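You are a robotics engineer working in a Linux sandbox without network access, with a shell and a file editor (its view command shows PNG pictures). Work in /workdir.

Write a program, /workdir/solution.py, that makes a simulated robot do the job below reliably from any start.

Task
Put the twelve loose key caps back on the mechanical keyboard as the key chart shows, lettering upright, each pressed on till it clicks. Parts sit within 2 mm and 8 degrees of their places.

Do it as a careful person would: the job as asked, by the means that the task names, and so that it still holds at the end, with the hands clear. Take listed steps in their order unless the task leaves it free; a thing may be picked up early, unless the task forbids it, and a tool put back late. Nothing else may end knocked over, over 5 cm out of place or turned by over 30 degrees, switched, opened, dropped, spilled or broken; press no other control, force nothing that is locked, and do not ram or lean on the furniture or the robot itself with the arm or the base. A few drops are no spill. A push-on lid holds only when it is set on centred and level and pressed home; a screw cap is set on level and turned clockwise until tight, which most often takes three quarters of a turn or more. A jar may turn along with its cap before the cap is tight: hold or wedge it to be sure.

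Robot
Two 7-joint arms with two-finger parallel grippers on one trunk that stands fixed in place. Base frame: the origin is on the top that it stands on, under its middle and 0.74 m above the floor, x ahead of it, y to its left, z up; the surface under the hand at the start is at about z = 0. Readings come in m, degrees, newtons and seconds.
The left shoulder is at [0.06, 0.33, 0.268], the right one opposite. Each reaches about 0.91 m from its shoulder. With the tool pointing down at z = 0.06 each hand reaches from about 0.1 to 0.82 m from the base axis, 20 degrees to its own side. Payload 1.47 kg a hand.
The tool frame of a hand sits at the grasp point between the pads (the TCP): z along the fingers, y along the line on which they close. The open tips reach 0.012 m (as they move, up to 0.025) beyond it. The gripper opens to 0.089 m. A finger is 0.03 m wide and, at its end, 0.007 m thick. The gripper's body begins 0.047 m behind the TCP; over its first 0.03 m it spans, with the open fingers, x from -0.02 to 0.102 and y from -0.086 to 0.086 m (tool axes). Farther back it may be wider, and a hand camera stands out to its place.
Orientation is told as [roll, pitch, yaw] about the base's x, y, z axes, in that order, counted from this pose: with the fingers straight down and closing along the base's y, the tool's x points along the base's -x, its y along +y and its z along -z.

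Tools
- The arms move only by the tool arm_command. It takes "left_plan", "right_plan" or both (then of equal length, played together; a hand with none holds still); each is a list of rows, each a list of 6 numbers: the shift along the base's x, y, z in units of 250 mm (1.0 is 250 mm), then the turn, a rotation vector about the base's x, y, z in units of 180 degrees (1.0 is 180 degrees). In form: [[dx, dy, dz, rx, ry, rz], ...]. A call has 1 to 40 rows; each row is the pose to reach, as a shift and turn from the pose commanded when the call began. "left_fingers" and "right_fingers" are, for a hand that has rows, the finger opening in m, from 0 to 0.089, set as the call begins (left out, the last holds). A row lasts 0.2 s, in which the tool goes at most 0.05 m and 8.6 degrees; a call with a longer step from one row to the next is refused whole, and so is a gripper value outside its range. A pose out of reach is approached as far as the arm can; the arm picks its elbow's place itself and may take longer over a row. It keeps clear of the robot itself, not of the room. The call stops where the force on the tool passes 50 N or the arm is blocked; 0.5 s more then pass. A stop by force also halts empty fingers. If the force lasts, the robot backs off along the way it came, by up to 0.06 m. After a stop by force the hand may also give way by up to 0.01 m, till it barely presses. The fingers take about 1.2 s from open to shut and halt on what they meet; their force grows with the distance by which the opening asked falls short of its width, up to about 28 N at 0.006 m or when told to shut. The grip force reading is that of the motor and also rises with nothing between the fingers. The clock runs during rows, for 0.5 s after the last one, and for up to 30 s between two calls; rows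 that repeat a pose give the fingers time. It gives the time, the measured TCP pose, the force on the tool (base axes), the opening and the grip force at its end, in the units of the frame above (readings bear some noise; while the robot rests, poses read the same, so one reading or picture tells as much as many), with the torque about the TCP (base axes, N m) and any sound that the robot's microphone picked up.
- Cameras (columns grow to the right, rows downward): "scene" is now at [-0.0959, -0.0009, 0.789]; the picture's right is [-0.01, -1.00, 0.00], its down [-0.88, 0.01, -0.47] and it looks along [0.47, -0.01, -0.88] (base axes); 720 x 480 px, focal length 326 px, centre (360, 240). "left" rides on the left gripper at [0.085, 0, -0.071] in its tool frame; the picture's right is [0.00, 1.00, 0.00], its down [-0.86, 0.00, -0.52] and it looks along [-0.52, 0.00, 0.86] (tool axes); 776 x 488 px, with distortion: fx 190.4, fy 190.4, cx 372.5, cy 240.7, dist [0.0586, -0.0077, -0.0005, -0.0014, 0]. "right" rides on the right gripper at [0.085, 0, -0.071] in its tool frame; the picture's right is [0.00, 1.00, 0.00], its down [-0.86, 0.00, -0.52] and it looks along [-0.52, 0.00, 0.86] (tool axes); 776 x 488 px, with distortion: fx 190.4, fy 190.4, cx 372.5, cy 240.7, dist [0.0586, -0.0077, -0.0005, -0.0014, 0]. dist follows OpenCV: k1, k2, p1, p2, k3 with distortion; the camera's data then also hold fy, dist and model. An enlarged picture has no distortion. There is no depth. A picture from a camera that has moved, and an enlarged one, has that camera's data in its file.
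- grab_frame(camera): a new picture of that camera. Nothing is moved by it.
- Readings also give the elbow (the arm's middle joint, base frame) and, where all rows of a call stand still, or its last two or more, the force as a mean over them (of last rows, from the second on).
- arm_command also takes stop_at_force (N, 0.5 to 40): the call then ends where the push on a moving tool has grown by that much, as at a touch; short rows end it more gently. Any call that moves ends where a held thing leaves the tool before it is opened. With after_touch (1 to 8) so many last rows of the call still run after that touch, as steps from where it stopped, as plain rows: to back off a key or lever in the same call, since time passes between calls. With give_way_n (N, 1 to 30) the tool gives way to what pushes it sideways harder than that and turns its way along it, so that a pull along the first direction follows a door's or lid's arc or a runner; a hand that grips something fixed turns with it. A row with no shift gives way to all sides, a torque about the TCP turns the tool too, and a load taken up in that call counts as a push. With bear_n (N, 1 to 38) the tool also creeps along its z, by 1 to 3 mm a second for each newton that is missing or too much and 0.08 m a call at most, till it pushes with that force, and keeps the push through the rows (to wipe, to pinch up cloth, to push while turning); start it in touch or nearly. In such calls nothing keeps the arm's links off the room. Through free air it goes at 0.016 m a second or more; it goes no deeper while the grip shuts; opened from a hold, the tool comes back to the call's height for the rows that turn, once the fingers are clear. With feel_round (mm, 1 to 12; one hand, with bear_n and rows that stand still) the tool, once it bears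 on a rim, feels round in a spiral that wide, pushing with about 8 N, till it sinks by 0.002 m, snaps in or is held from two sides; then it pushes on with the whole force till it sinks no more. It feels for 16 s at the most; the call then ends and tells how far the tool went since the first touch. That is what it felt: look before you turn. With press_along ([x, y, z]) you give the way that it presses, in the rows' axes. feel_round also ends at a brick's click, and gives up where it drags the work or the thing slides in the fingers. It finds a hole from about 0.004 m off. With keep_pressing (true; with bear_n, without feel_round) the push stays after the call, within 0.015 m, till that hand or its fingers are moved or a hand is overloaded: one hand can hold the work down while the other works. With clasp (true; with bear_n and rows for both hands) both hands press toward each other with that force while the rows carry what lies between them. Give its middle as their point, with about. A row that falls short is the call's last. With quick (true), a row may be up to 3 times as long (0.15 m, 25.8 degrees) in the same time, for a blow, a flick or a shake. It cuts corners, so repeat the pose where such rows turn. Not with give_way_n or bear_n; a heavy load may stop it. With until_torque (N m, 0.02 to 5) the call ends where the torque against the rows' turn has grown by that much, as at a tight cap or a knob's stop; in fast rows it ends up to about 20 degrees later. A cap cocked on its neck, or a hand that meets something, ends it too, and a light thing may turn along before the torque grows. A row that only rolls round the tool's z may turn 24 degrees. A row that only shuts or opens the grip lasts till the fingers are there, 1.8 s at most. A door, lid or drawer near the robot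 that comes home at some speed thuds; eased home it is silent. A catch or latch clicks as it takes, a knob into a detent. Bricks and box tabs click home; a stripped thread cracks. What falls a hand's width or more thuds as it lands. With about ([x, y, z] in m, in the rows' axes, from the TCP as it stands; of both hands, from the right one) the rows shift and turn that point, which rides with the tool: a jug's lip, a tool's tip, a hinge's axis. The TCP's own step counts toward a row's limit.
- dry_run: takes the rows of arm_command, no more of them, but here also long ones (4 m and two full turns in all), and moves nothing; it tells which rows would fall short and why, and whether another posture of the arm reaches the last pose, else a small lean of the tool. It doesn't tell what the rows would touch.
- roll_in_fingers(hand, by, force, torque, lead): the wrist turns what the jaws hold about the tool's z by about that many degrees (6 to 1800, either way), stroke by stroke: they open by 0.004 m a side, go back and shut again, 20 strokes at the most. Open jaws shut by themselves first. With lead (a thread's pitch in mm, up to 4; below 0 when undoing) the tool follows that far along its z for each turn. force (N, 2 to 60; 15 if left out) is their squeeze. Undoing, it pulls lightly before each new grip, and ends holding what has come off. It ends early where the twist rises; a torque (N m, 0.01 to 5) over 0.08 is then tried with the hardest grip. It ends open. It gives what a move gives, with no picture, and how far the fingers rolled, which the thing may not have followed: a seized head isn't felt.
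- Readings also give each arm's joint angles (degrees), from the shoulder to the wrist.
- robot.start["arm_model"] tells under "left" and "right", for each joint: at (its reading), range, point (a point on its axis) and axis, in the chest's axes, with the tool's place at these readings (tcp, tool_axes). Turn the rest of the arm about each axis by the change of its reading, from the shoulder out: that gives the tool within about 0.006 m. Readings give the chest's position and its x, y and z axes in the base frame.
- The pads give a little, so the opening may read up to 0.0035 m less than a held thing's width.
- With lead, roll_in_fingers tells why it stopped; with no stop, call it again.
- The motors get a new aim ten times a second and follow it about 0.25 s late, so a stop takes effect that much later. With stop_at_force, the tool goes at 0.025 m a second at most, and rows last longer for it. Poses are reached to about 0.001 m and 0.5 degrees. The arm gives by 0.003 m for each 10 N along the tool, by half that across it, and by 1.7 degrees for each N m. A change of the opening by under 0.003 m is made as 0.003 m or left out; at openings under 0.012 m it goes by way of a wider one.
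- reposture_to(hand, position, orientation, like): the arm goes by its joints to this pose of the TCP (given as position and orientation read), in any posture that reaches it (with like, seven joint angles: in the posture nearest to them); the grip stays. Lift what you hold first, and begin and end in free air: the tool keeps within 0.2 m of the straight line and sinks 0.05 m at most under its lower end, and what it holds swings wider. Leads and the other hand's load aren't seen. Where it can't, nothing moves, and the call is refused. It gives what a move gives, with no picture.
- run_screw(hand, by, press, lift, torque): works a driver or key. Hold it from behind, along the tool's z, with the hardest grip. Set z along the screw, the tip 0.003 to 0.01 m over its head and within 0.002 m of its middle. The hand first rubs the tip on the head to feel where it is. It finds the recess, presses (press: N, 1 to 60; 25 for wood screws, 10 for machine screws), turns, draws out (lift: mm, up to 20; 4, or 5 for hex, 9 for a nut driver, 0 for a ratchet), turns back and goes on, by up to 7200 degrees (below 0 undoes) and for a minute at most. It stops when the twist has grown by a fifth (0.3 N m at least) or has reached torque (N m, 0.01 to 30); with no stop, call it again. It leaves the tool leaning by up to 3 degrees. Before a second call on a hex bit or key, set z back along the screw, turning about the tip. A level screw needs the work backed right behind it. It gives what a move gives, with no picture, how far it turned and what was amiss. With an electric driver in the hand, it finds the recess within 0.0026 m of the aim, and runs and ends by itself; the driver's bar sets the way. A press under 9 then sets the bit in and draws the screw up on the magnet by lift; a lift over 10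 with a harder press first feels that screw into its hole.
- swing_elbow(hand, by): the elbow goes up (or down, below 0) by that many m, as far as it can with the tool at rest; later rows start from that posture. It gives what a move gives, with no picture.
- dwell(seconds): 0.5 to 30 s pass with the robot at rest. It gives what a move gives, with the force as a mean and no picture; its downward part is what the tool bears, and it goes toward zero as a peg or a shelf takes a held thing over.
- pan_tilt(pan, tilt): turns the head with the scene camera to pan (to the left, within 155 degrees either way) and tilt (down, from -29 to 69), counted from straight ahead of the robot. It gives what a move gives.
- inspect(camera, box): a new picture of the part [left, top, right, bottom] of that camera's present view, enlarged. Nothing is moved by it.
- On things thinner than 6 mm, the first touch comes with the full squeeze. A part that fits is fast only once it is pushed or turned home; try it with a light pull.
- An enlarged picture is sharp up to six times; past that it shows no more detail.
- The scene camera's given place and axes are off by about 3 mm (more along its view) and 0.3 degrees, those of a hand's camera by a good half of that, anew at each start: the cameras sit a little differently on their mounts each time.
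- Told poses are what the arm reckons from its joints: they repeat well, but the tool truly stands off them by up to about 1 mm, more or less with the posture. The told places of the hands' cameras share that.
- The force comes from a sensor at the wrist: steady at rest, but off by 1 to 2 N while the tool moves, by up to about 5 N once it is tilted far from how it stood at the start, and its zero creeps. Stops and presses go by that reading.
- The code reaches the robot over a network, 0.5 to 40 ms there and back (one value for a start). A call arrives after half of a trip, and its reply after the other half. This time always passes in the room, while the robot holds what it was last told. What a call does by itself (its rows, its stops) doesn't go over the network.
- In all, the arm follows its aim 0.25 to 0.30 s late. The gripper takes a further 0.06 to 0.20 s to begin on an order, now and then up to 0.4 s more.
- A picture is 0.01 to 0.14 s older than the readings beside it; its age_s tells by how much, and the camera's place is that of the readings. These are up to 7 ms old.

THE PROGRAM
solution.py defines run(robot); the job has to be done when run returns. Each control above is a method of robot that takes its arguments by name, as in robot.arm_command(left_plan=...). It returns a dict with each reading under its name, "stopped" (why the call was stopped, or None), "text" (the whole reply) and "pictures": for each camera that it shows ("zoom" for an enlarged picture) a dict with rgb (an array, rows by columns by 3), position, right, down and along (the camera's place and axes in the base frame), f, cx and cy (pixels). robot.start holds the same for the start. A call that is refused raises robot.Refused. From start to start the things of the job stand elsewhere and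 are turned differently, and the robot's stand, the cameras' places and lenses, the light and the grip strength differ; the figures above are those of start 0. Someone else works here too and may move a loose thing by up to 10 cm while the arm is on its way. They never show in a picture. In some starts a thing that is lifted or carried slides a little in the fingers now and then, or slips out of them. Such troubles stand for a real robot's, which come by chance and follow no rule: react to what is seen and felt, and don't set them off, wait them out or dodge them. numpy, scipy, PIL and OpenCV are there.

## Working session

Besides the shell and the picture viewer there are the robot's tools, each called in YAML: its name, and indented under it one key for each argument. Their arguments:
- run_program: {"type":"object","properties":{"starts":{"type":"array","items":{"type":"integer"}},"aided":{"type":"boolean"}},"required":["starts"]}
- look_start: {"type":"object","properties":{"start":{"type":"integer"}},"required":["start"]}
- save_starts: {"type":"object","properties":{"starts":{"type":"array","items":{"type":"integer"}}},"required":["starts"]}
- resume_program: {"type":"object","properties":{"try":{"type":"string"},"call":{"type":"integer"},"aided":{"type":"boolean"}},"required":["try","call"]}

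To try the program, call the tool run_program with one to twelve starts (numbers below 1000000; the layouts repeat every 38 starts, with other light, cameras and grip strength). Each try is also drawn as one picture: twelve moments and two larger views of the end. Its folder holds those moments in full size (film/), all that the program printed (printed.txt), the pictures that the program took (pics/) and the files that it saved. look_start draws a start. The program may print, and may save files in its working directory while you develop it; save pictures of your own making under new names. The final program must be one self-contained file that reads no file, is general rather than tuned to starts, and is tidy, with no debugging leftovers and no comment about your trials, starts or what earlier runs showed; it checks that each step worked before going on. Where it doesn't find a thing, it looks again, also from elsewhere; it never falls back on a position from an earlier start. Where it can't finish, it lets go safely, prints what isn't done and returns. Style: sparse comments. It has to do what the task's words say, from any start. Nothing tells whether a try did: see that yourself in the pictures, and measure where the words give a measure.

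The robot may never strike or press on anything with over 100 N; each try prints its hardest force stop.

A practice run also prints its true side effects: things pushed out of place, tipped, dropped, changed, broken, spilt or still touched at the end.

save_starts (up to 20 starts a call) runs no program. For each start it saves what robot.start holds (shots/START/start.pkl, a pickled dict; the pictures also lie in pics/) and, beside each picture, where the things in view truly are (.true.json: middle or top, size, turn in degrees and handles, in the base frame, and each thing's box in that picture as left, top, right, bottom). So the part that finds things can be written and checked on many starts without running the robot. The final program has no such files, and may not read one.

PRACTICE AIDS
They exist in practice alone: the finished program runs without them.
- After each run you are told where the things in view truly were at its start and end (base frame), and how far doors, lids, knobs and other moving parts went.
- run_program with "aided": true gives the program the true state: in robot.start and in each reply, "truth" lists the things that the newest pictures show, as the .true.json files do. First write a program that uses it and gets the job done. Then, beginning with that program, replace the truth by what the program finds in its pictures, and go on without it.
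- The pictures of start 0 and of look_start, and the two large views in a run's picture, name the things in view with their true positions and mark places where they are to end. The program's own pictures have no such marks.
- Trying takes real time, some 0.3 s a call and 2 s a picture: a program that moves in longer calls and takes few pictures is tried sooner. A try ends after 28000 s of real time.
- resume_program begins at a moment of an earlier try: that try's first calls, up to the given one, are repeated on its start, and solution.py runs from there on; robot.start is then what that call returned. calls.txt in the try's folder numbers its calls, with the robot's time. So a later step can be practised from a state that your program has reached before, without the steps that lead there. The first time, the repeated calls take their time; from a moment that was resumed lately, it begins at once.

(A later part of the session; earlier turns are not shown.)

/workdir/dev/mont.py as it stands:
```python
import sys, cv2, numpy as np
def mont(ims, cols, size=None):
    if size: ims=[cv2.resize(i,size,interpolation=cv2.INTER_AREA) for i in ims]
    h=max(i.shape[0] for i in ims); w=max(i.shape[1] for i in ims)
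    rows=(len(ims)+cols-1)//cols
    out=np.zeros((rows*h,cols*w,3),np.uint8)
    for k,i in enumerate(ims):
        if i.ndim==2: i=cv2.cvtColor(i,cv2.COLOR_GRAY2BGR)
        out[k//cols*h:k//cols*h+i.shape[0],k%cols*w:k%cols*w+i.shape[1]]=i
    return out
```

View /workdir/dev/m0.png

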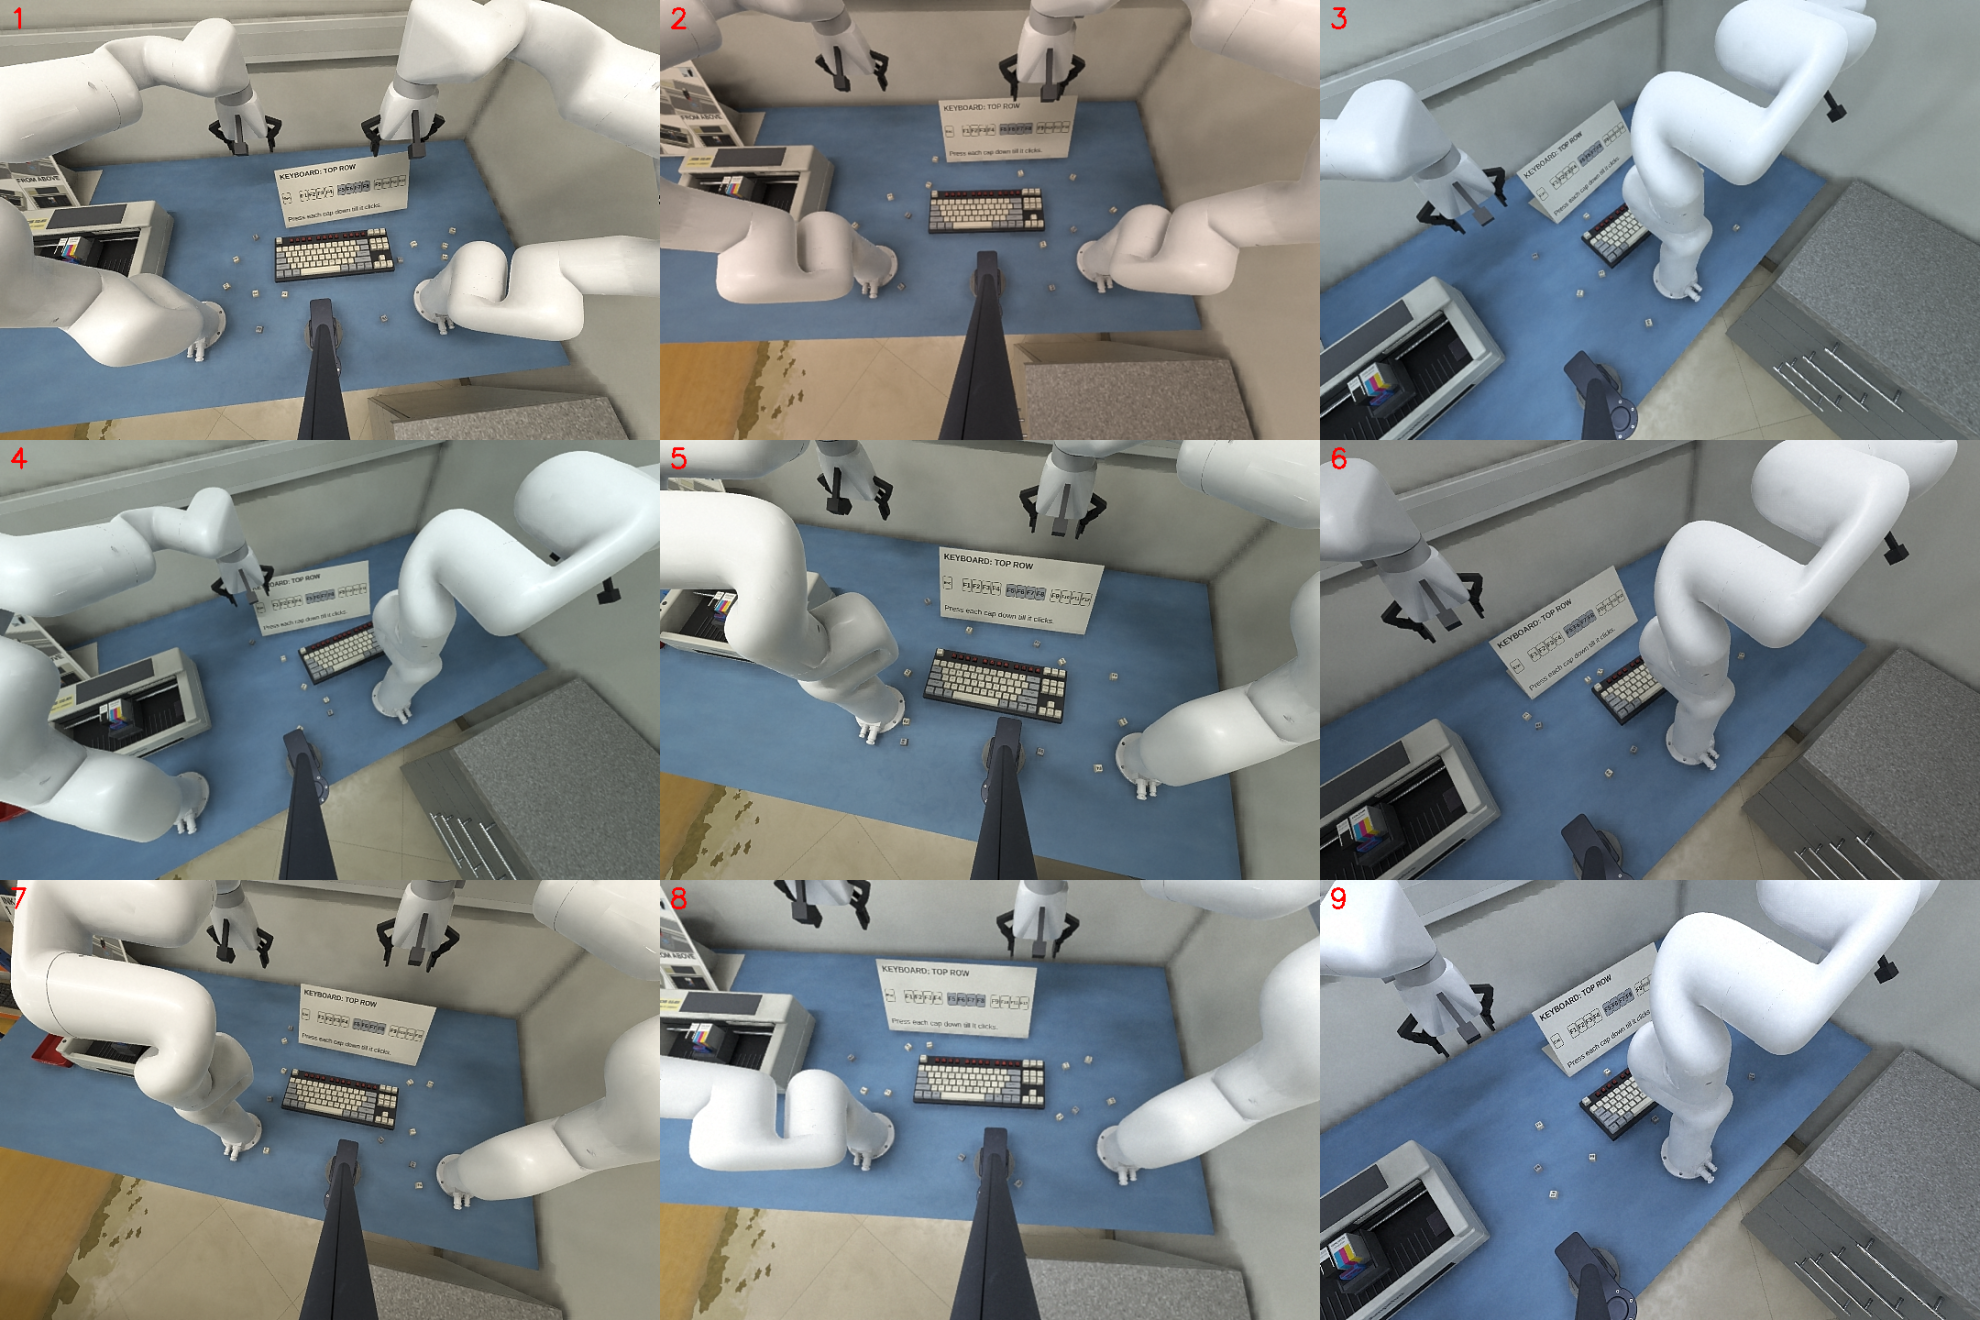

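View /workdir/dev/m1.png

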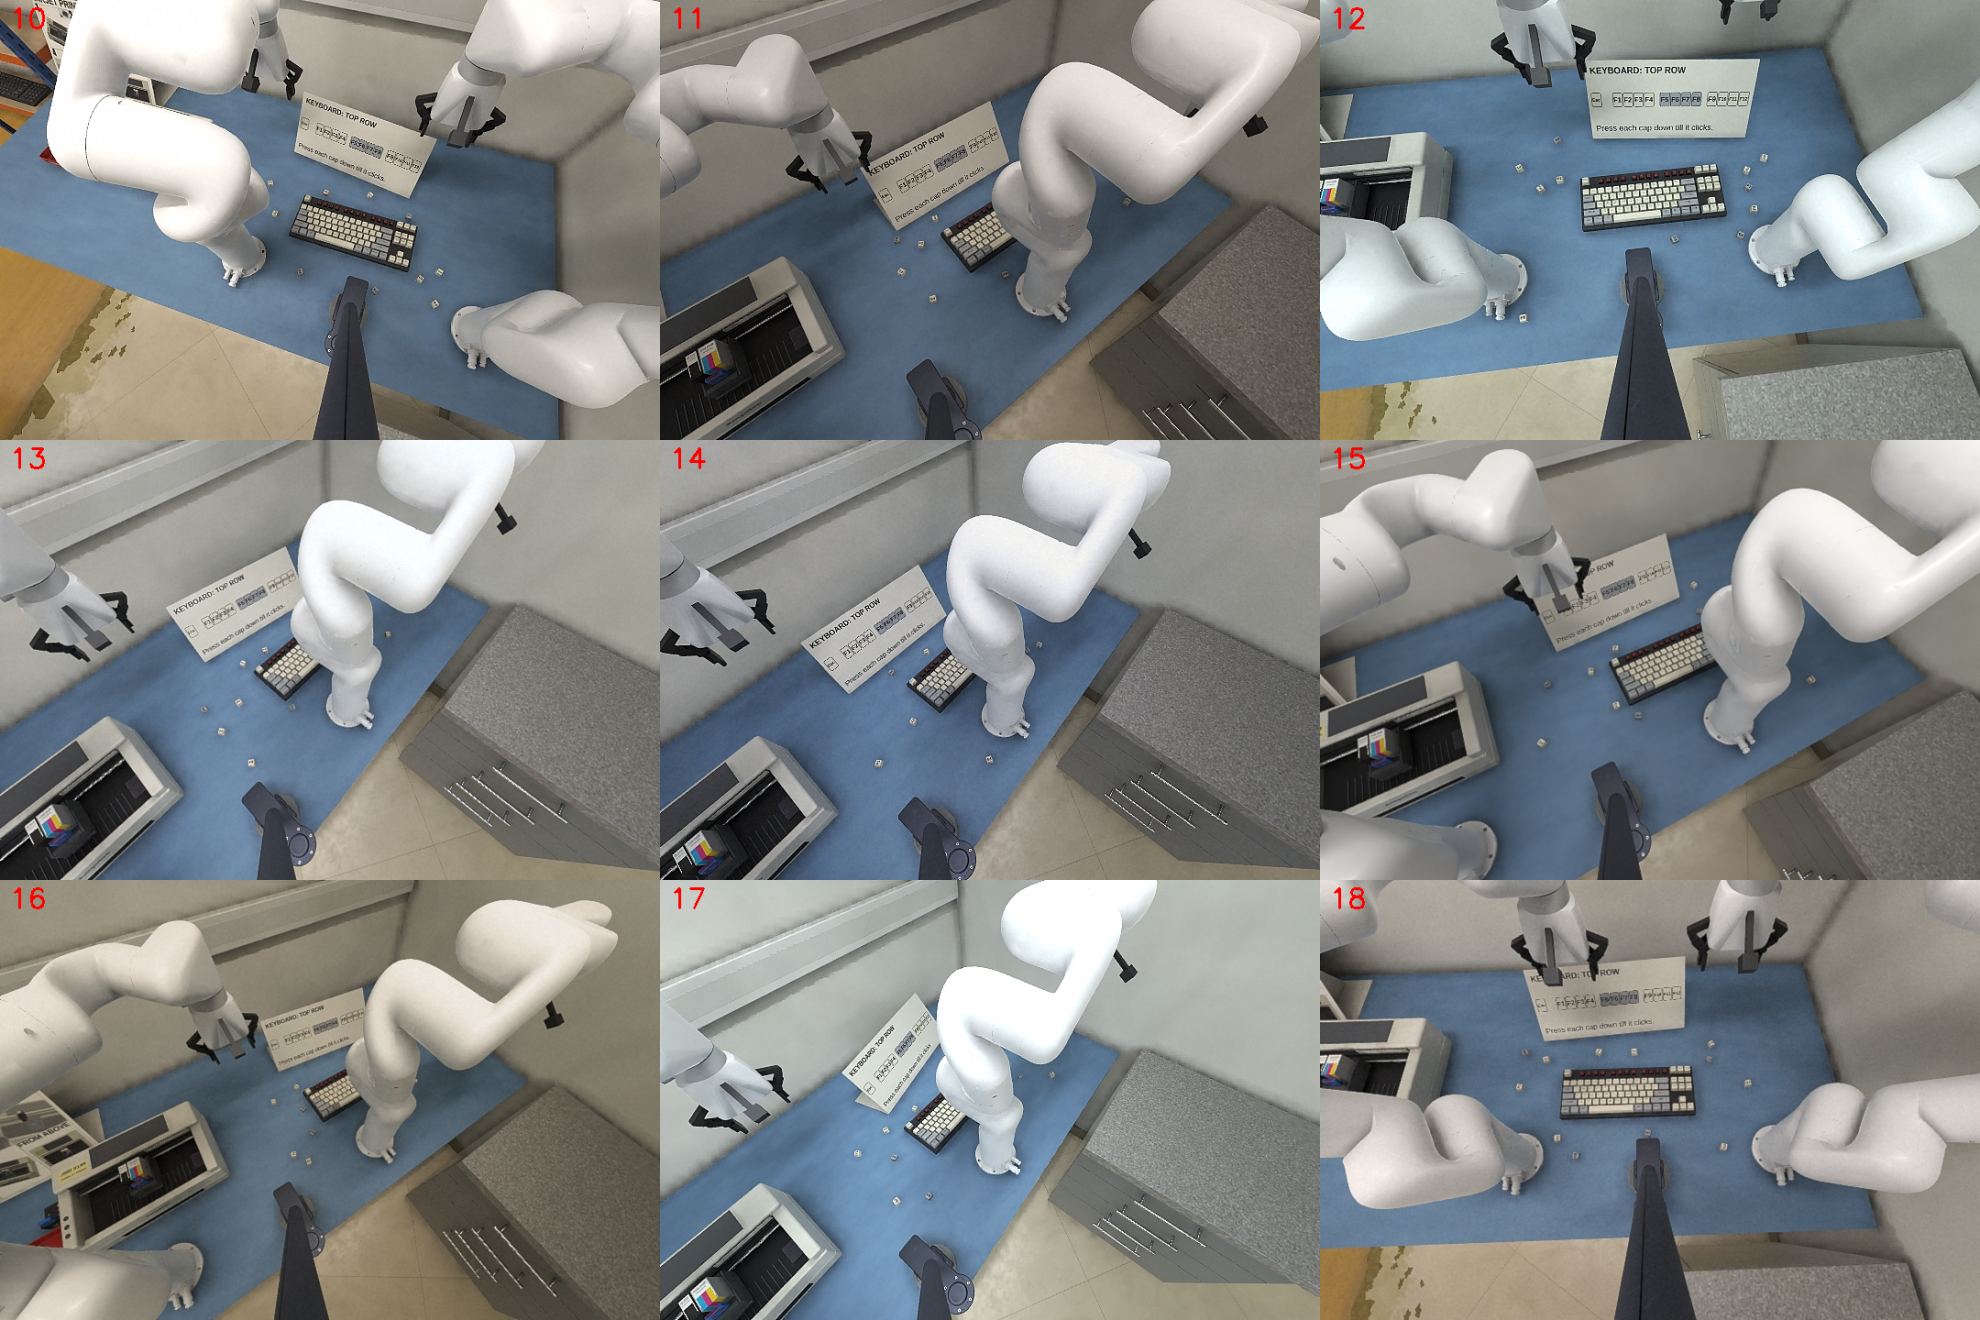

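```bash
cd /workdir/dev; cat > lay.py <<'E'
import json,pickle,numpy as np,cv2
from mont import mont
def things(s):
    out=[]
    for c in('scene','left','right'):
        for x in json.load(open(f'../shots/{s}/pics/000_{c}.true.json'))['things']:
            if not any(y['name']==x['name'] and y['centre']==x['centre'] for y in out): out.append(x)
    return out
if __name__=='__main__':
    ims=[]
    for s in range(38):
        t=things(s); st=pickle.load(open(f'../shots/{s}/start.pkl','rb'))
        im=np.full((210,390,3),255,np.uint8)
        P=lambda x,y:(int(165-y*250),int(175-x*250))
        for y in(.33,-.33): cv2.circle(im,P(.06,y),int(.063*250),(128,128,128),1)
        cv2.circle(im,P(-0.02,0),10,(0,0,0),1)
        for x in t:
            if x['name']=='key cap': cv2.circle(im,P(*x['centre'][:2]),2,(0,0,255),-1)
            else:
                a=np.radians(x['yaw']);R=np.array([[np.cos(a),-np.sin(a)],[np.sin(a),np.cos(a)]])
                c=[P(*(np.array(x['centre'][:2])+R@(np.array(x['size'][:2])*k/2))) for k in([1,1],[1,-1],[-1,-1],[-1,1])]
                cv2.polylines(im,[np.array(c)],True,(255,0,0),1)
        for h in('left','right'): cv2.drawMarker(im,P(*st[h+'_position'][:2]),(0,160,0),0,8)
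        cv2.putText(im,f"{s} n={sum(x['name']=='key cap' for x in t)}",(5,15),0,.5,(0,0,0),1); cv2.rectangle(im,(0,0),(389,209),(0,0,0))
        ims.append(im)
        print(s,[(x['centre'][:2],x['yaw']) for x in t if x['name']=='mechanical keyboard'],st['left_position'],st['left_orientation'],st['right_position'],st['right_orientation'],st['head pan, tilt'],st['pictures']['scene']['position'],st['pictures']['scene']['f'],st['pictures']['left']['f'],st['pictures']['right']['f'])
    cv2.imwrite('lay.png',mont(ims,5))
E
python3 lay.py
```

```text
0 [([0.18, 0.05], -90.0)] [0.4133, 0.4528, 0.2761] [0.0, -0.1, 0.0] [0.462, -0.0179, 0.2452] [0.0, 0.1, 0.0] [-0.9, 62.2] [-0.0959 -0.0009  0.789 ] 325.6 190.4 190.4
1 [([0.23, -0.05], -90.0)] [0.4405, 0.1417, 0.2805] [0.0, 0.0, 0.1] [0.3361, -0.201, 0.3476] [0.0, 0.0, 0.1] [-6.1, 60.2] [-0.0939 -0.0071  0.7914] 294.7 190.4 190.4
2 [([0.23, 0.0], -90.0)] [0.4848, 0.3103, 0.271] [0.1, 0.0, 0.0] [0.3728, -0.1188, 0.3385] [0.0, 0.0, 0.1] [-1.0, 68.6] [-0.1039 -0.001   0.7823] 287.5 190.4 190.4
3 [] [0.3882, -0.0497, 0.2871] [0.0, 0.0, 0.0] [0.0684, -0.7303, 0.3024] [0.0, 0.0, 0.0] [-45.8, 56.8] [-0.111  -0.0503  0.7954] 319.1 190.4 190.4
4 [([0.28, -0.3], -90.0)] [0.4615, -0.0395, 0.2251] [0.0, 0.0, 0.1] [0.0683, -0.7305, 0.2946] [0.0, 0.0, -0.1] [-25.6, 61.9] [-0.1019 -0.0278  0.7893] 273.0 190.4 190.4
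5 [([0.18, 0.05], -90.0)] [0.4719, 0.4274, 0.2536] [0.0, 0.0, 0.0] [0.4621, -0.0257, 0.2881] [0.0, -0.1, 0.0] [11.0, 65.4] [-0.101   0.0114  0.7856] 339.0 190.4 190.4
6 [] [0.4614, -0.0329, 0.3375] [0.0, 0.0, 0.1] [0.0687, -0.7302, 0.3465] [0.0, 0.0, 0.0] [-40.5, 54.4] [-0.1047 -0.0472  0.7984] 343.6 190.4 190.4
7 [([0.23, 0.05], -90.0)] [0.4713, 0.364, 0.2818] [0.0, 0.0, 0.1] [0.4592, -0.0572, 0.3495] [0.0, 0.0, 0.0] [11.9, 67.1] [-0.1032  0.0119  0.7838] 281.7 190.4 190.4
8 [([0.23, 0.05], -90.0)] [0.4229, 0.3334, 0.3457] [0.0, -0.1, -0.1] [0.4588, -0.0642, 0.2608] [0.1, -0.1, 0.0] [3.3, 69.9] [-0.1057  0.0031  0.7811] 324.1 190.4 190.4
9 [] [0.4541, -0.0887, 0.2965] [0.0, -0.1, 0.0] [0.0688, -0.7304, 0.2913] [0.0, -0.1, 0.0] [-42.8, 59.1] [-0.1104 -0.046   0.7926] 371.5 190.4 190.4
10 [([0.23, 0.05], -90.0)] [0.4367, 0.3467, 0.2747] [0.0, 0.0, -0.1] [0.3813, -0.0898, 0.318] [0.0, 0.0, 0.0] [18.0, 65.2] [-0.1025  0.0187  0.7858] 304.4 190.4 190.4
11 [([0.28, -0.4], -90.0)] [0.4556, -0.08, 0.2615] [0.0, 0.0, 0.0] [0.0681, -0.7303, 0.295] [0.0, 0.0, 0.0] [-37.7, 56.8] [-0.1044 -0.043   0.7954] 357.2 190.4 190.4
12 [([0.23, -0.05], -90.0)] [0.3734, 0.1171, 0.303] [0.0, 0.1, 0.1] [0.5459, -0.2978, 0.2491] [-0.1, -0.1, 0.0] [-6.5, 70.1] [-0.1062 -0.0061  0.7808] 359.5 190.4 190.4
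13 [] [0.4628, -0.0029, 0.307] [0.0, 0.0, 0.0] [0.0687, -0.7303, 0.3396] [0.0, 0.0, 0.0] [-48.3, 58.2] [-0.1144 -0.0514  0.7938] 309.2 190.4 190.4
14 [] [0.4627, -0.0123, 0.3526] [0.0, 0.0, 0.1] [0.0686, -0.7304, 0.2921] [0.0, -0.4, -0.4] [-50.8, 56.5] [-0.1155 -0.0546  0.7958] 314.3 190.4 190.4
15 [([0.28, -0.3], -90.0)] [0.3881, -0.0528, 0.2785] [-0.1, 0.0, 0.1] [0.0685, -0.7304, 0.3404] [0.1, 0.0, 0.0] [-26.6, 60.0] [-0.1004 -0.0299  0.7916] 347.8 190.4 190.4
16 [] [0.3857, -0.0677, 0.3107] [-0.1, -0.1, 0.0] [0.0687, -0.7307, 0.3005] [-0.1, 0.1, 0.0] [-33.5, 59.7] [-0.1041 -0.037   0.7918] 268.2 190.4 190.4
17 [] [0.4626, -0.0076, 0.2911] [0.0, -0.1, -0.1] [0.0679, -0.7304, 0.3549] [0.0, 0.0, -0.1] [-53.3, 56.0] [-0.1175 -0.057   0.7964] 294.1 190.4 190.4
18 [([0.23, 0.05], -90.0)] [0.3634, 0.1464, 0.3114] [0.0, 0.0, 0.1] [0.3558, -0.1628, 0.338] [0.1, 0.0, 0.1] [-2.1, 68.1] [-0.1032 -0.0022  0.7828] 333.2 190.4 190.4
19 [([0.28, -0.3], -90.0)] [0.4614, -0.0406, 0.2253] [0.0, -0.1, 0.1] [0.0685, -0.7304, 0.2656] [0.0, 0.0, 0.0] [-43.0, 59.5] [-0.1108 -0.0459  0.7921] 304.2 190.4 190.4
20 [([0.28, -0.3], -90.0)] [0.4552, -0.0828, 0.2859] [0.0, 0.0, 0.0] [0.0687, -0.7304, 0.2746] [0.0, 0.0, 0.1] [-32.5, 61.9] [-0.1056 -0.0348  0.7895] 366.8 190.4 190.4
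21 [] [0.4627, -0.0014, 0.2769] [0.0, 0.0, 0.0] [0.0682, -0.7307, 0.2836] [0.0, 0.0, -0.1] [-32.6, 65.4] [-0.1093 -0.0324  0.7856] 308.5 190.4 190.4
22 [([0.28, -0.3], -90.0)] [0.4611, -0.0413, 0.2249] [0.0, 0.0, 0.1] [0.068, -0.7303, 0.3051] [0.0, 0.0, 0.0] [-47.0, 62.7] [-0.1167 -0.0465  0.7884] 311.1 190.4 190.4
23 [([0.23, -0.05], -90.0)] [0.461, 0.0423, 0.3385] [0.0, 0.0, 0.0] [0.4563, -0.4494, 0.2502] [0.0, 0.0, 0.1] [-10.0, 69.5] [-0.1058 -0.0096  0.7815] 328.8 190.4 190.4
24 [([0.23, -0.05], -90.0)] [0.3677, 0.1348, 0.3448] [0.0, -0.1, 0.2] [0.3889, -0.2505, 0.3271] [0.0, 0.0, 0.0] [-4.3, 67.3] [-0.1024 -0.0043  0.7837] 367.5 190.4 190.4
25 [([0.23, 0.05], -90.0)] [0.3891, 0.2488, 0.2921] [0.0, 0.1, 0.1] [0.4982, -0.0621, 0.2658] [0.0, 0.0, 0.1] [8.5, 64.6] [-0.0995  0.009   0.7864] 288.2 190.4 190.4
26 [] [0.4631, -0.0193, 0.3466] [0.0, 0.0, 0.1] [0.0684, -0.7304, 0.355] [-0.1, 0.0, 0.0] [-32.1, 61.5] [-0.105  -0.0345  0.7898] 294.9 190.4 190.4
27 [([0.23, -0.25], -90.0)] [0.4589, -0.061, 0.225] [0.0, 0.0, 0.0] [0.0686, -0.7307, 0.2768] [0.0, 0.1, 0.1] [-17.8, 64.1] [-0.1011 -0.0189  0.7869] 319.5 190.4 190.4
28 [([0.23, -0.05], -90.0)] [0.4597, 0.0519, 0.35] [0.0, 0.0, 0.0] [0.3505, -0.3025, 0.33] [0.0, 0.0, 0.0] [-2.1, 68.6] [-0.1039 -0.002   0.7824] 268.8 190.4 190.4
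29 [] [0.3904, -0.0314, 0.322] [-0.1, 0.0, 0.0] [0.0684, -0.7301, 0.2748] [0.0, 0.0, 0.0] [-32.7, 62.8] [-0.1066 -0.0342  0.7885] 270.8 190.4 190.4
30 [] [0.3843, -0.0761, 0.3492] [0.0, 0.0, 0.0] [0.0683, -0.7304, 0.267] [0.0, 0.0, 0.0] [-32.7, 59.3] [-0.1033 -0.0365  0.7924] 358.2 190.4 190.4
31 [] [0.4626, -0.0021, 0.3242] [0.0, 0.0, 0.0] [0.0684, -0.7311, 0.3037] [-0.2, 0.0, -0.2] [-37.5, 55.6] [-0.1033 -0.0435  0.7969] 327.7 190.4 190.4
32 [([0.23, 0.0], -90.0)] [0.3638, 0.1446, 0.3315] [0.0, 0.0, 0.1] [0.4102, -0.2143, 0.3223] [0.0, 0.0, -0.1] [6.3, 63.0] [-0.0973  0.0068  0.7881] 329.9 190.4 190.4
33 [([0.23, 0.05], -90.0)] [0.401, 0.2314, 0.2616] [0.0, -0.1, 0.0] [0.3816, -0.0882, 0.2894] [0.0, 0.0, -0.1] [9.1, 69.0] [-0.1052  0.0088  0.7819] 316.4 190.4 190.4
34 [([0.23, -0.15], -90.0)] [0.4598, -0.0524, 0.2247] [0.0, 0.0, 0.0] [0.0658, -0.6236, 0.248] [0.0, 0.0, 0.0] [-15.9, 66.7] [-0.1037 -0.016   0.7842] 315.7 190.4 190.4
35 [([0.28, -0.3], -90.0)] [0.384, -0.076, 0.3128] [0.0, 0.0, 0.0] [0.0676, -0.7305, 0.2545] [0.0, 0.0, -0.1] [-57.8, 61.9] [-0.1256 -0.0545  0.7894] 281.5 190.4 190.4
36 [([0.23, -0.15], -90.0)] [0.3902, -0.0355, 0.31] [0.1, 0.0, 0.0] [0.359, -0.433, 0.3498] [0.1, 0.0, 0.0] [-4.9, 67.7] [-0.1029 -0.0049  0.7832] 353.3 190.4 190.4
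37 [([0.28, -0.3], -90.0)] [0.4625, -0.0195, 0.2981] [0.0, 0.0, 0.0] [0.068, -0.7303, 0.3287] [0.1, 0.0, 0.0] [-33.3, 62.8] [-0.1071 -0.0348  0.7883] 313.5 190.4 190.4
```

View /workdir/dev/lay.png

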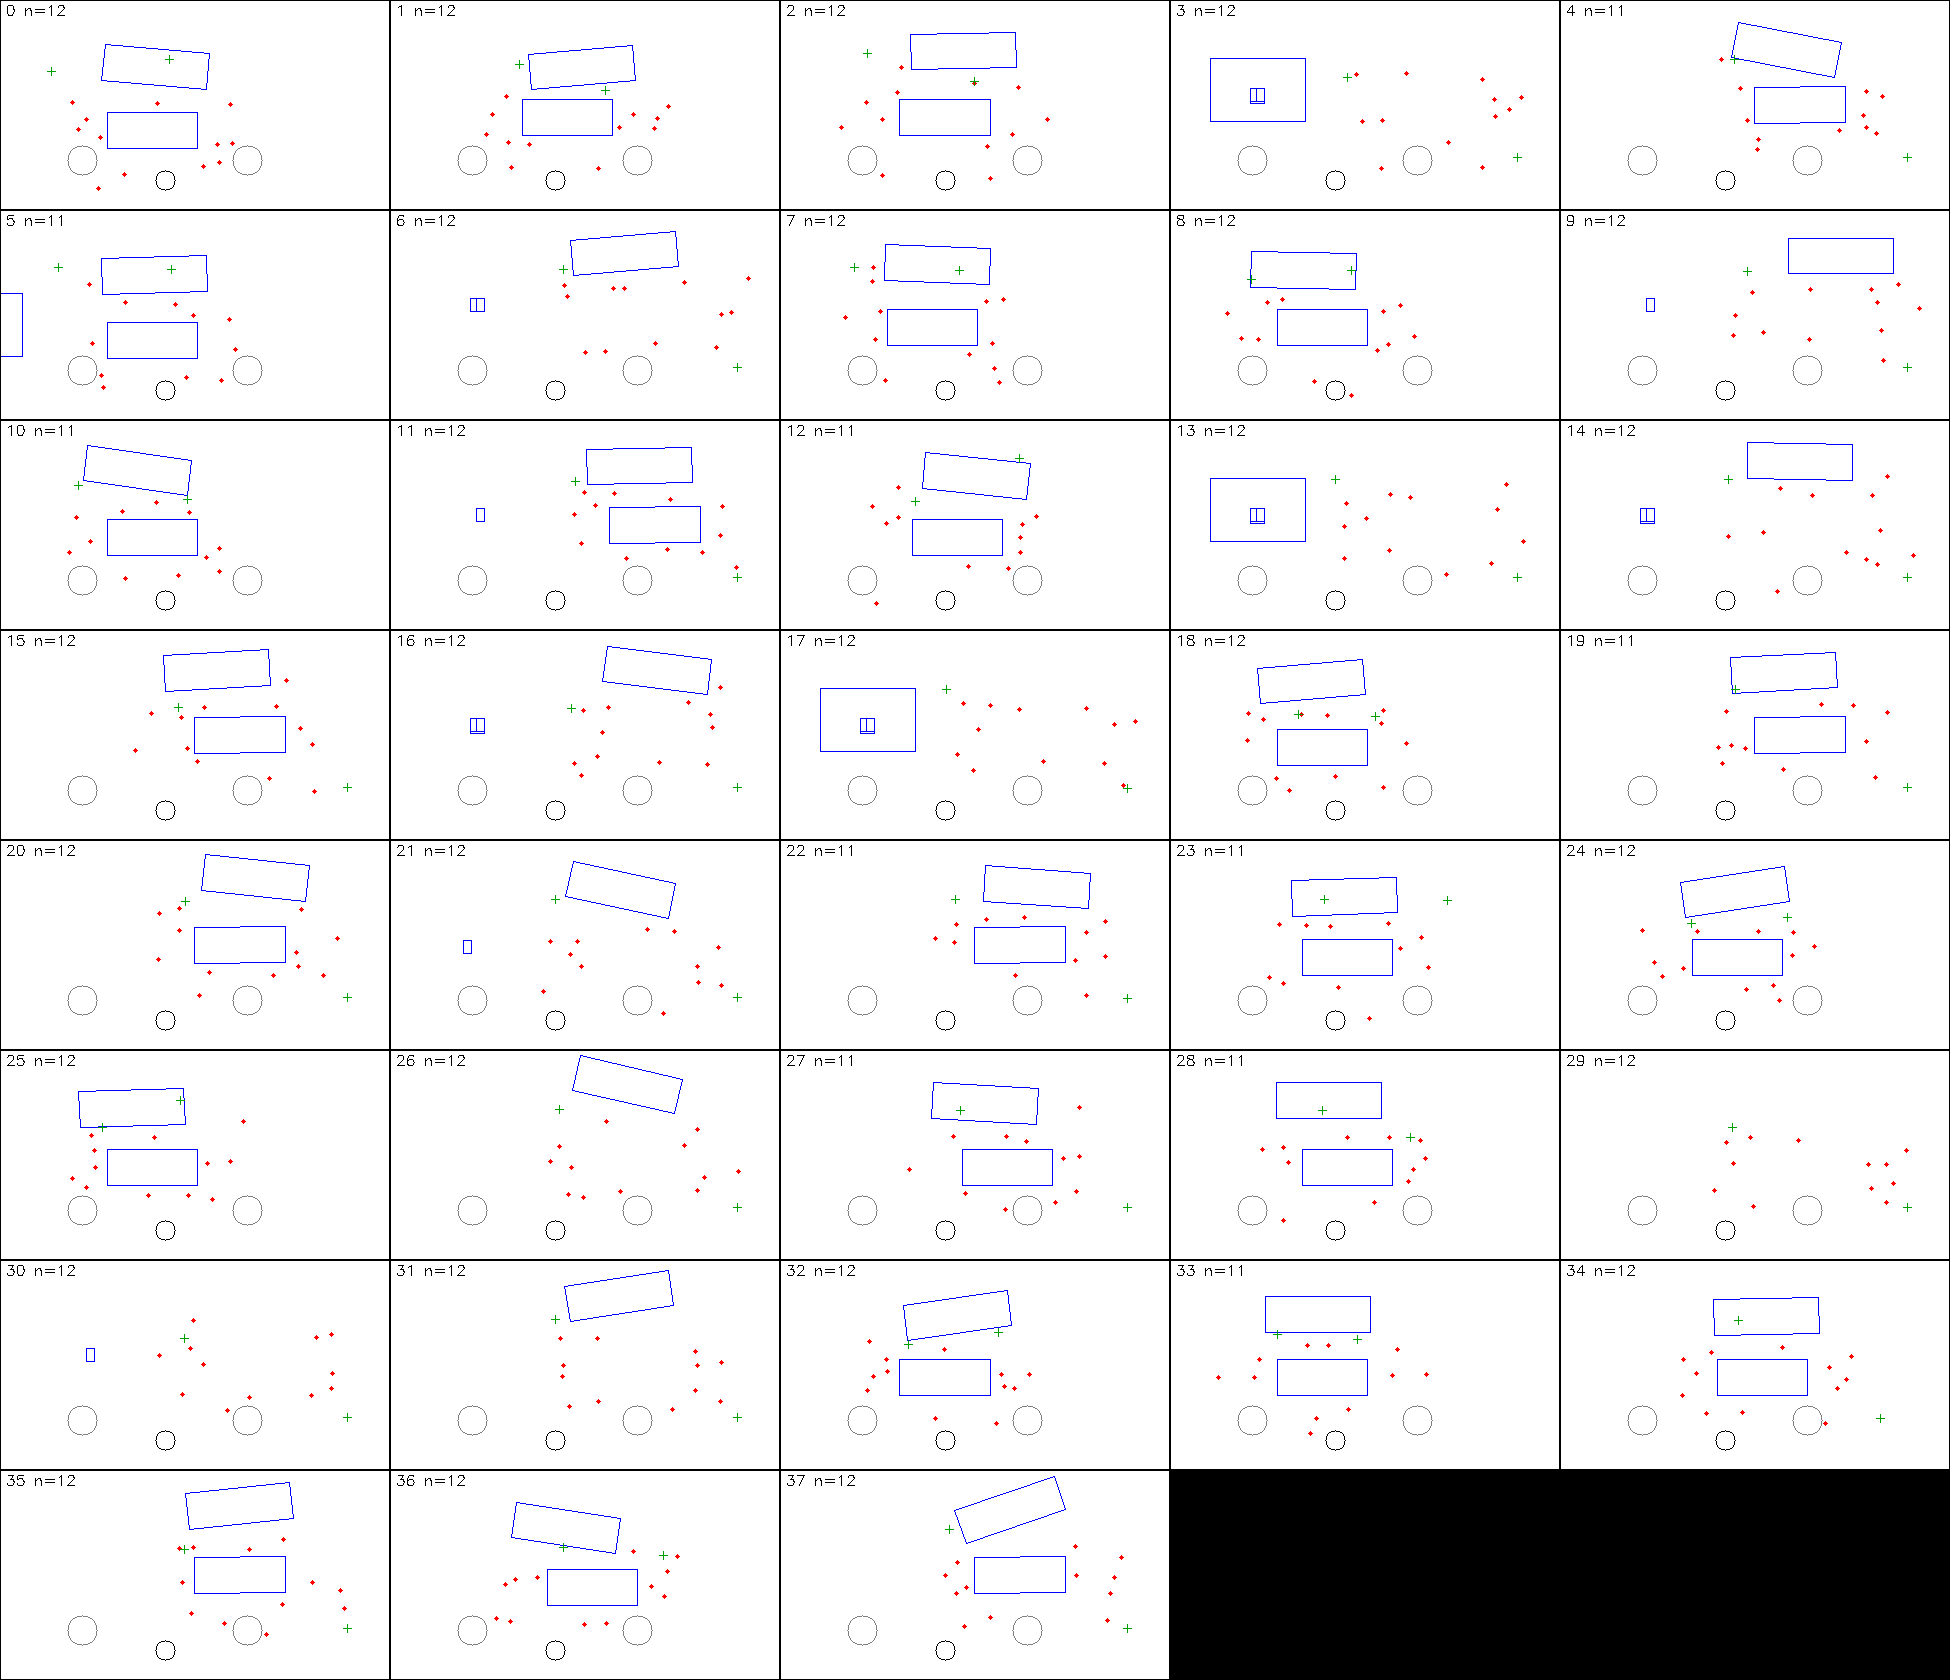

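look_start:
  start: 8

```text
t: 0.0
left_position: [0.4229, 0.3334, 0.3457]
left_orientation: [0.0, -0.1, -0.1]
left_force: [0.0, 0.0, 0.0]
left_ft_torque: [0.0, 0.0, 0.0]
left_width: 0.0889
left_grasp_force: 0.0
left_joint angles: [75.9, -45.6, -49.9, 117.1, -33.4, 95.1, -147.4]
left_elbow: [0.053, 0.5198, 0.497]
right_position: [0.4588, -0.0642, 0.2608]
right_orientation: [0.1, -0.1, 0.0]
right_force: [0.0, 0.0, 0.0]
right_ft_torque: [0.0, 0.0, 0.0]
right_width: 0.0889
right_grasp_force: 0.0
right_joint angles: [28.3, 0.6, 5.4, 110.9, 0.0, 68.5, -146.2]
right_elbow: [0.106, -0.299, 0.5599]
chest position: [-0.0, -0.0002, 0.268]
chest axes: [[1.0, 0.0004, 0.0], [-0.0004, 1.0, 0.0], [0.0, 0.0, 1.0]]
head pan, tilt: [3.3, 69.9]
pictures: runs/003_start8/pics/000_scene.png, runs/003_start8/pics/000_right.png, runs/003_start8/pics/000_left.png
```

```bash
cd /workdir; cat > solution.py <<'E'
import numpy as np, time
def run(robot):
    print(robot.start.keys())
    print([m for m in dir(robot) if not m.startswith('_')])
    print(robot.start.get('truth'))
    t0=time.time()
    r=robot.inspect(camera='scene',box=[250,230,430,350])
    print(time.time()-t0, r['text'], {k:(v if k!='rgb' else v.shape) for k,v in r['pictures']['zoom'].items()})
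    r=robot.inspect(camera='scene',box=[250,240,370,320])
    print(r['text'], {k:(v if k!='rgb' else v.shape) for k,v in r['pictures']['zoom'].items()})
    r=robot.inspect(camera='scene',box=[400,280,520,360])
    r=robot.inspect(camera='scene',box=[300,300,420,480])
    print(r['text'], {k:(v if k!='rgb' else v.shape) for k,v in r['pictures']['zoom'].items()})
    r=robot.dry_run(right_plan=[[-0.8,0,0,0,0,0],[-0.8,0,-0.7,0,0,0],[-1.6,-0.6,-0.9,0,0,0]])
    print(r)
    n=8
    t0=time.time()
    r=robot.arm_command(right_plan=[[-0.19/0.25*(i+1)/n,0.05/0.25*(i+1)/n,0,0,0,0] for i in range(n)],right_fingers=0.03)
    print(time.time()-t0,r['text'],r.keys(), r['pictures'].keys())
    r=robot.arm_command(right_plan=[[-0.04/0.25*(i+1)/n,0,-0.17/0.25*(i+1)/n,0,0,0] for i in range(n)])
    print(r['text'])
    r=robot.grab_frame(camera='right')
    print(r['text'])
    r=robot.inspect(camera='right',box=[272,100,472,300])
    print(r['text'], {k:(v if k!='rgb' else v.shape) for k,v in r['pictures']['zoom'].items()})
    r=robot.inspect(camera='right',box=[320,180,420,260])
    print(r['text'], {k:(v if k!='rgb' else v.shape) for k,v in r['pictures']['zoom'].items()})
    r=robot.pan_tilt(pan=0,tilt=69)
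    print(r['text'],r['pictures'].keys())
E
```

```text
(no output)
```

run_program:
  starts: [0]
  aided: true

```text
start 0: the program ran to its end; ended at 6 s after 11 calls; force stops 0; side effects: none; picture: runs/004_start0/film.png
truly, at the start (base frame, m): key cap middle [0.181, 0.348, 0.006], turned -142.0 degrees; key cap middle [0.151, 0.257, 0.006], turned -92.0 degrees; key cap middle [0.126, -0.268, 0.006], turned 178.0 degrees; key cap middle [0.033, -0.155, 0.006], turned -111.0 degrees; key cap middle [0.052, -0.219, 0.006], turned 22.0 degrees; key cap middle [0.29, 0.37, 0.006], turned 106.0 degrees; key cap middle [0.124, -0.208, 0.006], turned 115.0 degrees; key cap middle [0.002, 0.161, 0.006], turned -6.0 degrees; key cap middle [-0.054, 0.267, 0.006], turned -69.0 degrees; key cap middle [0.224, 0.314, 0.006], turned 15.0 degrees; key cap middle [0.284, -0.261, 0.006], turned 7.0 degrees; key cap middle [0.287, 0.03, 0.006], turned -62.0 degrees; key chart middle [0.432, 0.037, 0.089], turned -95.0 degrees; mechanical keyboard middle [0.18, 0.05, 0.018], turned -90.0 degrees; colour ink cartridge middle [0.221, 0.749, 0.11], turned -90.0 degrees; black ink cartridge middle [0.221, 0.776, 0.11], turned -90.0 degrees
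truly, at the end (base frame, m): key cap middle [0.181, 0.348, 0.006], turned -142.0 degrees; key cap middle [0.151, 0.257, 0.006], turned -92.0 degrees; key cap middle [0.126, -0.268, 0.006], turned 178.0 degrees; key cap middle [0.033, -0.155, 0.006], turned -111.0 degrees; key cap middle [0.052, -0.219, 0.006], turned 22.0 degrees; key cap middle [0.29, 0.37, 0.006], turned 106.0 degrees; key cap middle [0.124, -0.208, 0.006], turned 115.0 degrees; key cap middle [0.002, 0.161, 0.006], turned -6.0 degrees; key cap middle [-0.054, 0.267, 0.006], turned -69.0 degrees; key cap middle [0.224, 0.314, 0.006], turned 15.0 degrees; key cap middle [0.284, -0.261, 0.006], turned 7.0 degrees; key cap middle [0.287, 0.03, 0.006], turned -62.0 degrees; mechanical keyboard middle [0.18, 0.05, 0.018], turned -90.0 degrees; key chart middle [0.432, 0.037, 0.089], turned -95.0 degrees; colour ink cartridge middle [0.221, 0.749, 0.11], turned -90.0 degrees; black ink cartridge middle [0.221, 0.776, 0.11], turned -90.0 degrees
orce', 'left_ft_torque', 'left_width', 'left_grasp_force', 'left_joint angles', 'left_elbow', 'right_position', 'right_orientation', 'right_force', 'right_ft_torque', 'right_width', 'right_grasp_force', 'right_joint angles', 'right_elbow', "right joints allow a turn about the tool's z of", 'chest position', 'chest axes', 'head pan, tilt', 'truth', 'pictures']) dict_keys([])
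t: 4.5
left_position: [0.4133, 0.4528, 0.2761]
left_orientation: [0.0, -0.1, 0.0]
left_force: [0.2, -0.1, 0.0]
left_ft_torque: [0.02, 0.03, 0.0]
left_width: 0.0887
left_grasp_force: 0.0
left_joint angles: [-66.8, -27.3, 39.9, 128.5, 17.9, 73.8, 144.6]
left_elbow: [0.0519, 0.226, 0.547]
right_position: [0.2312, 0.0318, 0.0755]
right_orientation: [0.0, 0.1, -0.2]
right_force: [0.2, 0.0, -0.1]
right_ft_torque: [-0.01, 0.02, 0.0]
right_width: 0.0299
right_grasp_force: 0.0
right_joint angles: [36.1, 2.7, 28.4, 142.5, -2.1, 35.2, -113.7]
right_elbow: [0.0939, -0.2741, 0.5581]
right joints allow a turn about the tool's z of: [290.0, -60.0]
chest position: [-0.0001, -0.0002, 0.2678]
chest axes: [[1.0, 0.0, 0.0], [0.0, 1.0, 0.0], [0.0, 0.0, 1.0]]
head pan, tilt: [-0.9, 62.2]
taken
2.49 times; it has an f, cx and cy of its own {'position': array([0.148 , 0.0311, 0.147 ]), 'right': array([ 4.2e-03,  1.0e+00, -6.0e-04]), 'down': array([ 0.8569, -0.0032,  0.5155]), 'along': array([ 0.5155, -0.0028, -0.8569]), 'f': 474.2, 'cx': 388.5, 'cy': 340.4, 'age_s': 0.016, 'rgb': (487, 776, 3)}
6.12 times; it has an f, cx and cy of its own {'position': array([0.148 , 0.0311, 0.147 ]), 'right': array([ 4.2e-03,  1.0e+00, -6.0e-04]), 'down': array([ 0.8569, -0.0032,  0.5155]), 'along': array([ 0.5155, -0.0028, -0.8569]), 'f': 1165.7, 'cx': 402.6, 'cy': 369.2, 'age_s': 0.036, 'rgb': (487, 776, 3)}
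t: 5.7
left_position: [0.4133, 0.4528, 0.2761]
left_orientation: [0.0, -0.1, 0.0]
left_force: [-0.1, -0.1, -0.1]
left_ft_torque: [0.02, -0.01, 0.0]
left_width: 0.0887
left_grasp_force: 0.1
left_joint angles: [-66.8, -27.3, 39.9, 128.5, 17.9, 73.8, 144.6]
left_elbow: [0.0519, 0.226, 0.547]
right_position: [0.2316, 0.0316, 0.0757]
right_orientation: [0.0, 0.1, -0.2]
right_force: [0.1, 0.3, -0.2]
right_ft_torque: [-0.04, 0.02, 0.0]
right_width: 0.0299
right_grasp_force: 0.1
right_joint angles: [36.1, 2.7, 28.3, 142.6, -2.0, 35.2, -113.7]
right_elbow: [0.094, -0.2751, 0.5589]
chest position: [-0.0001, -0.0002, 0.2678]
chest axes: [[1.0, 0.0, 0.0], [0.0, 1.0, 0.0], [0.0, 0.0, 1.0]]
head pan, tilt: [-0.1, 68.7] dict_keys([])
```

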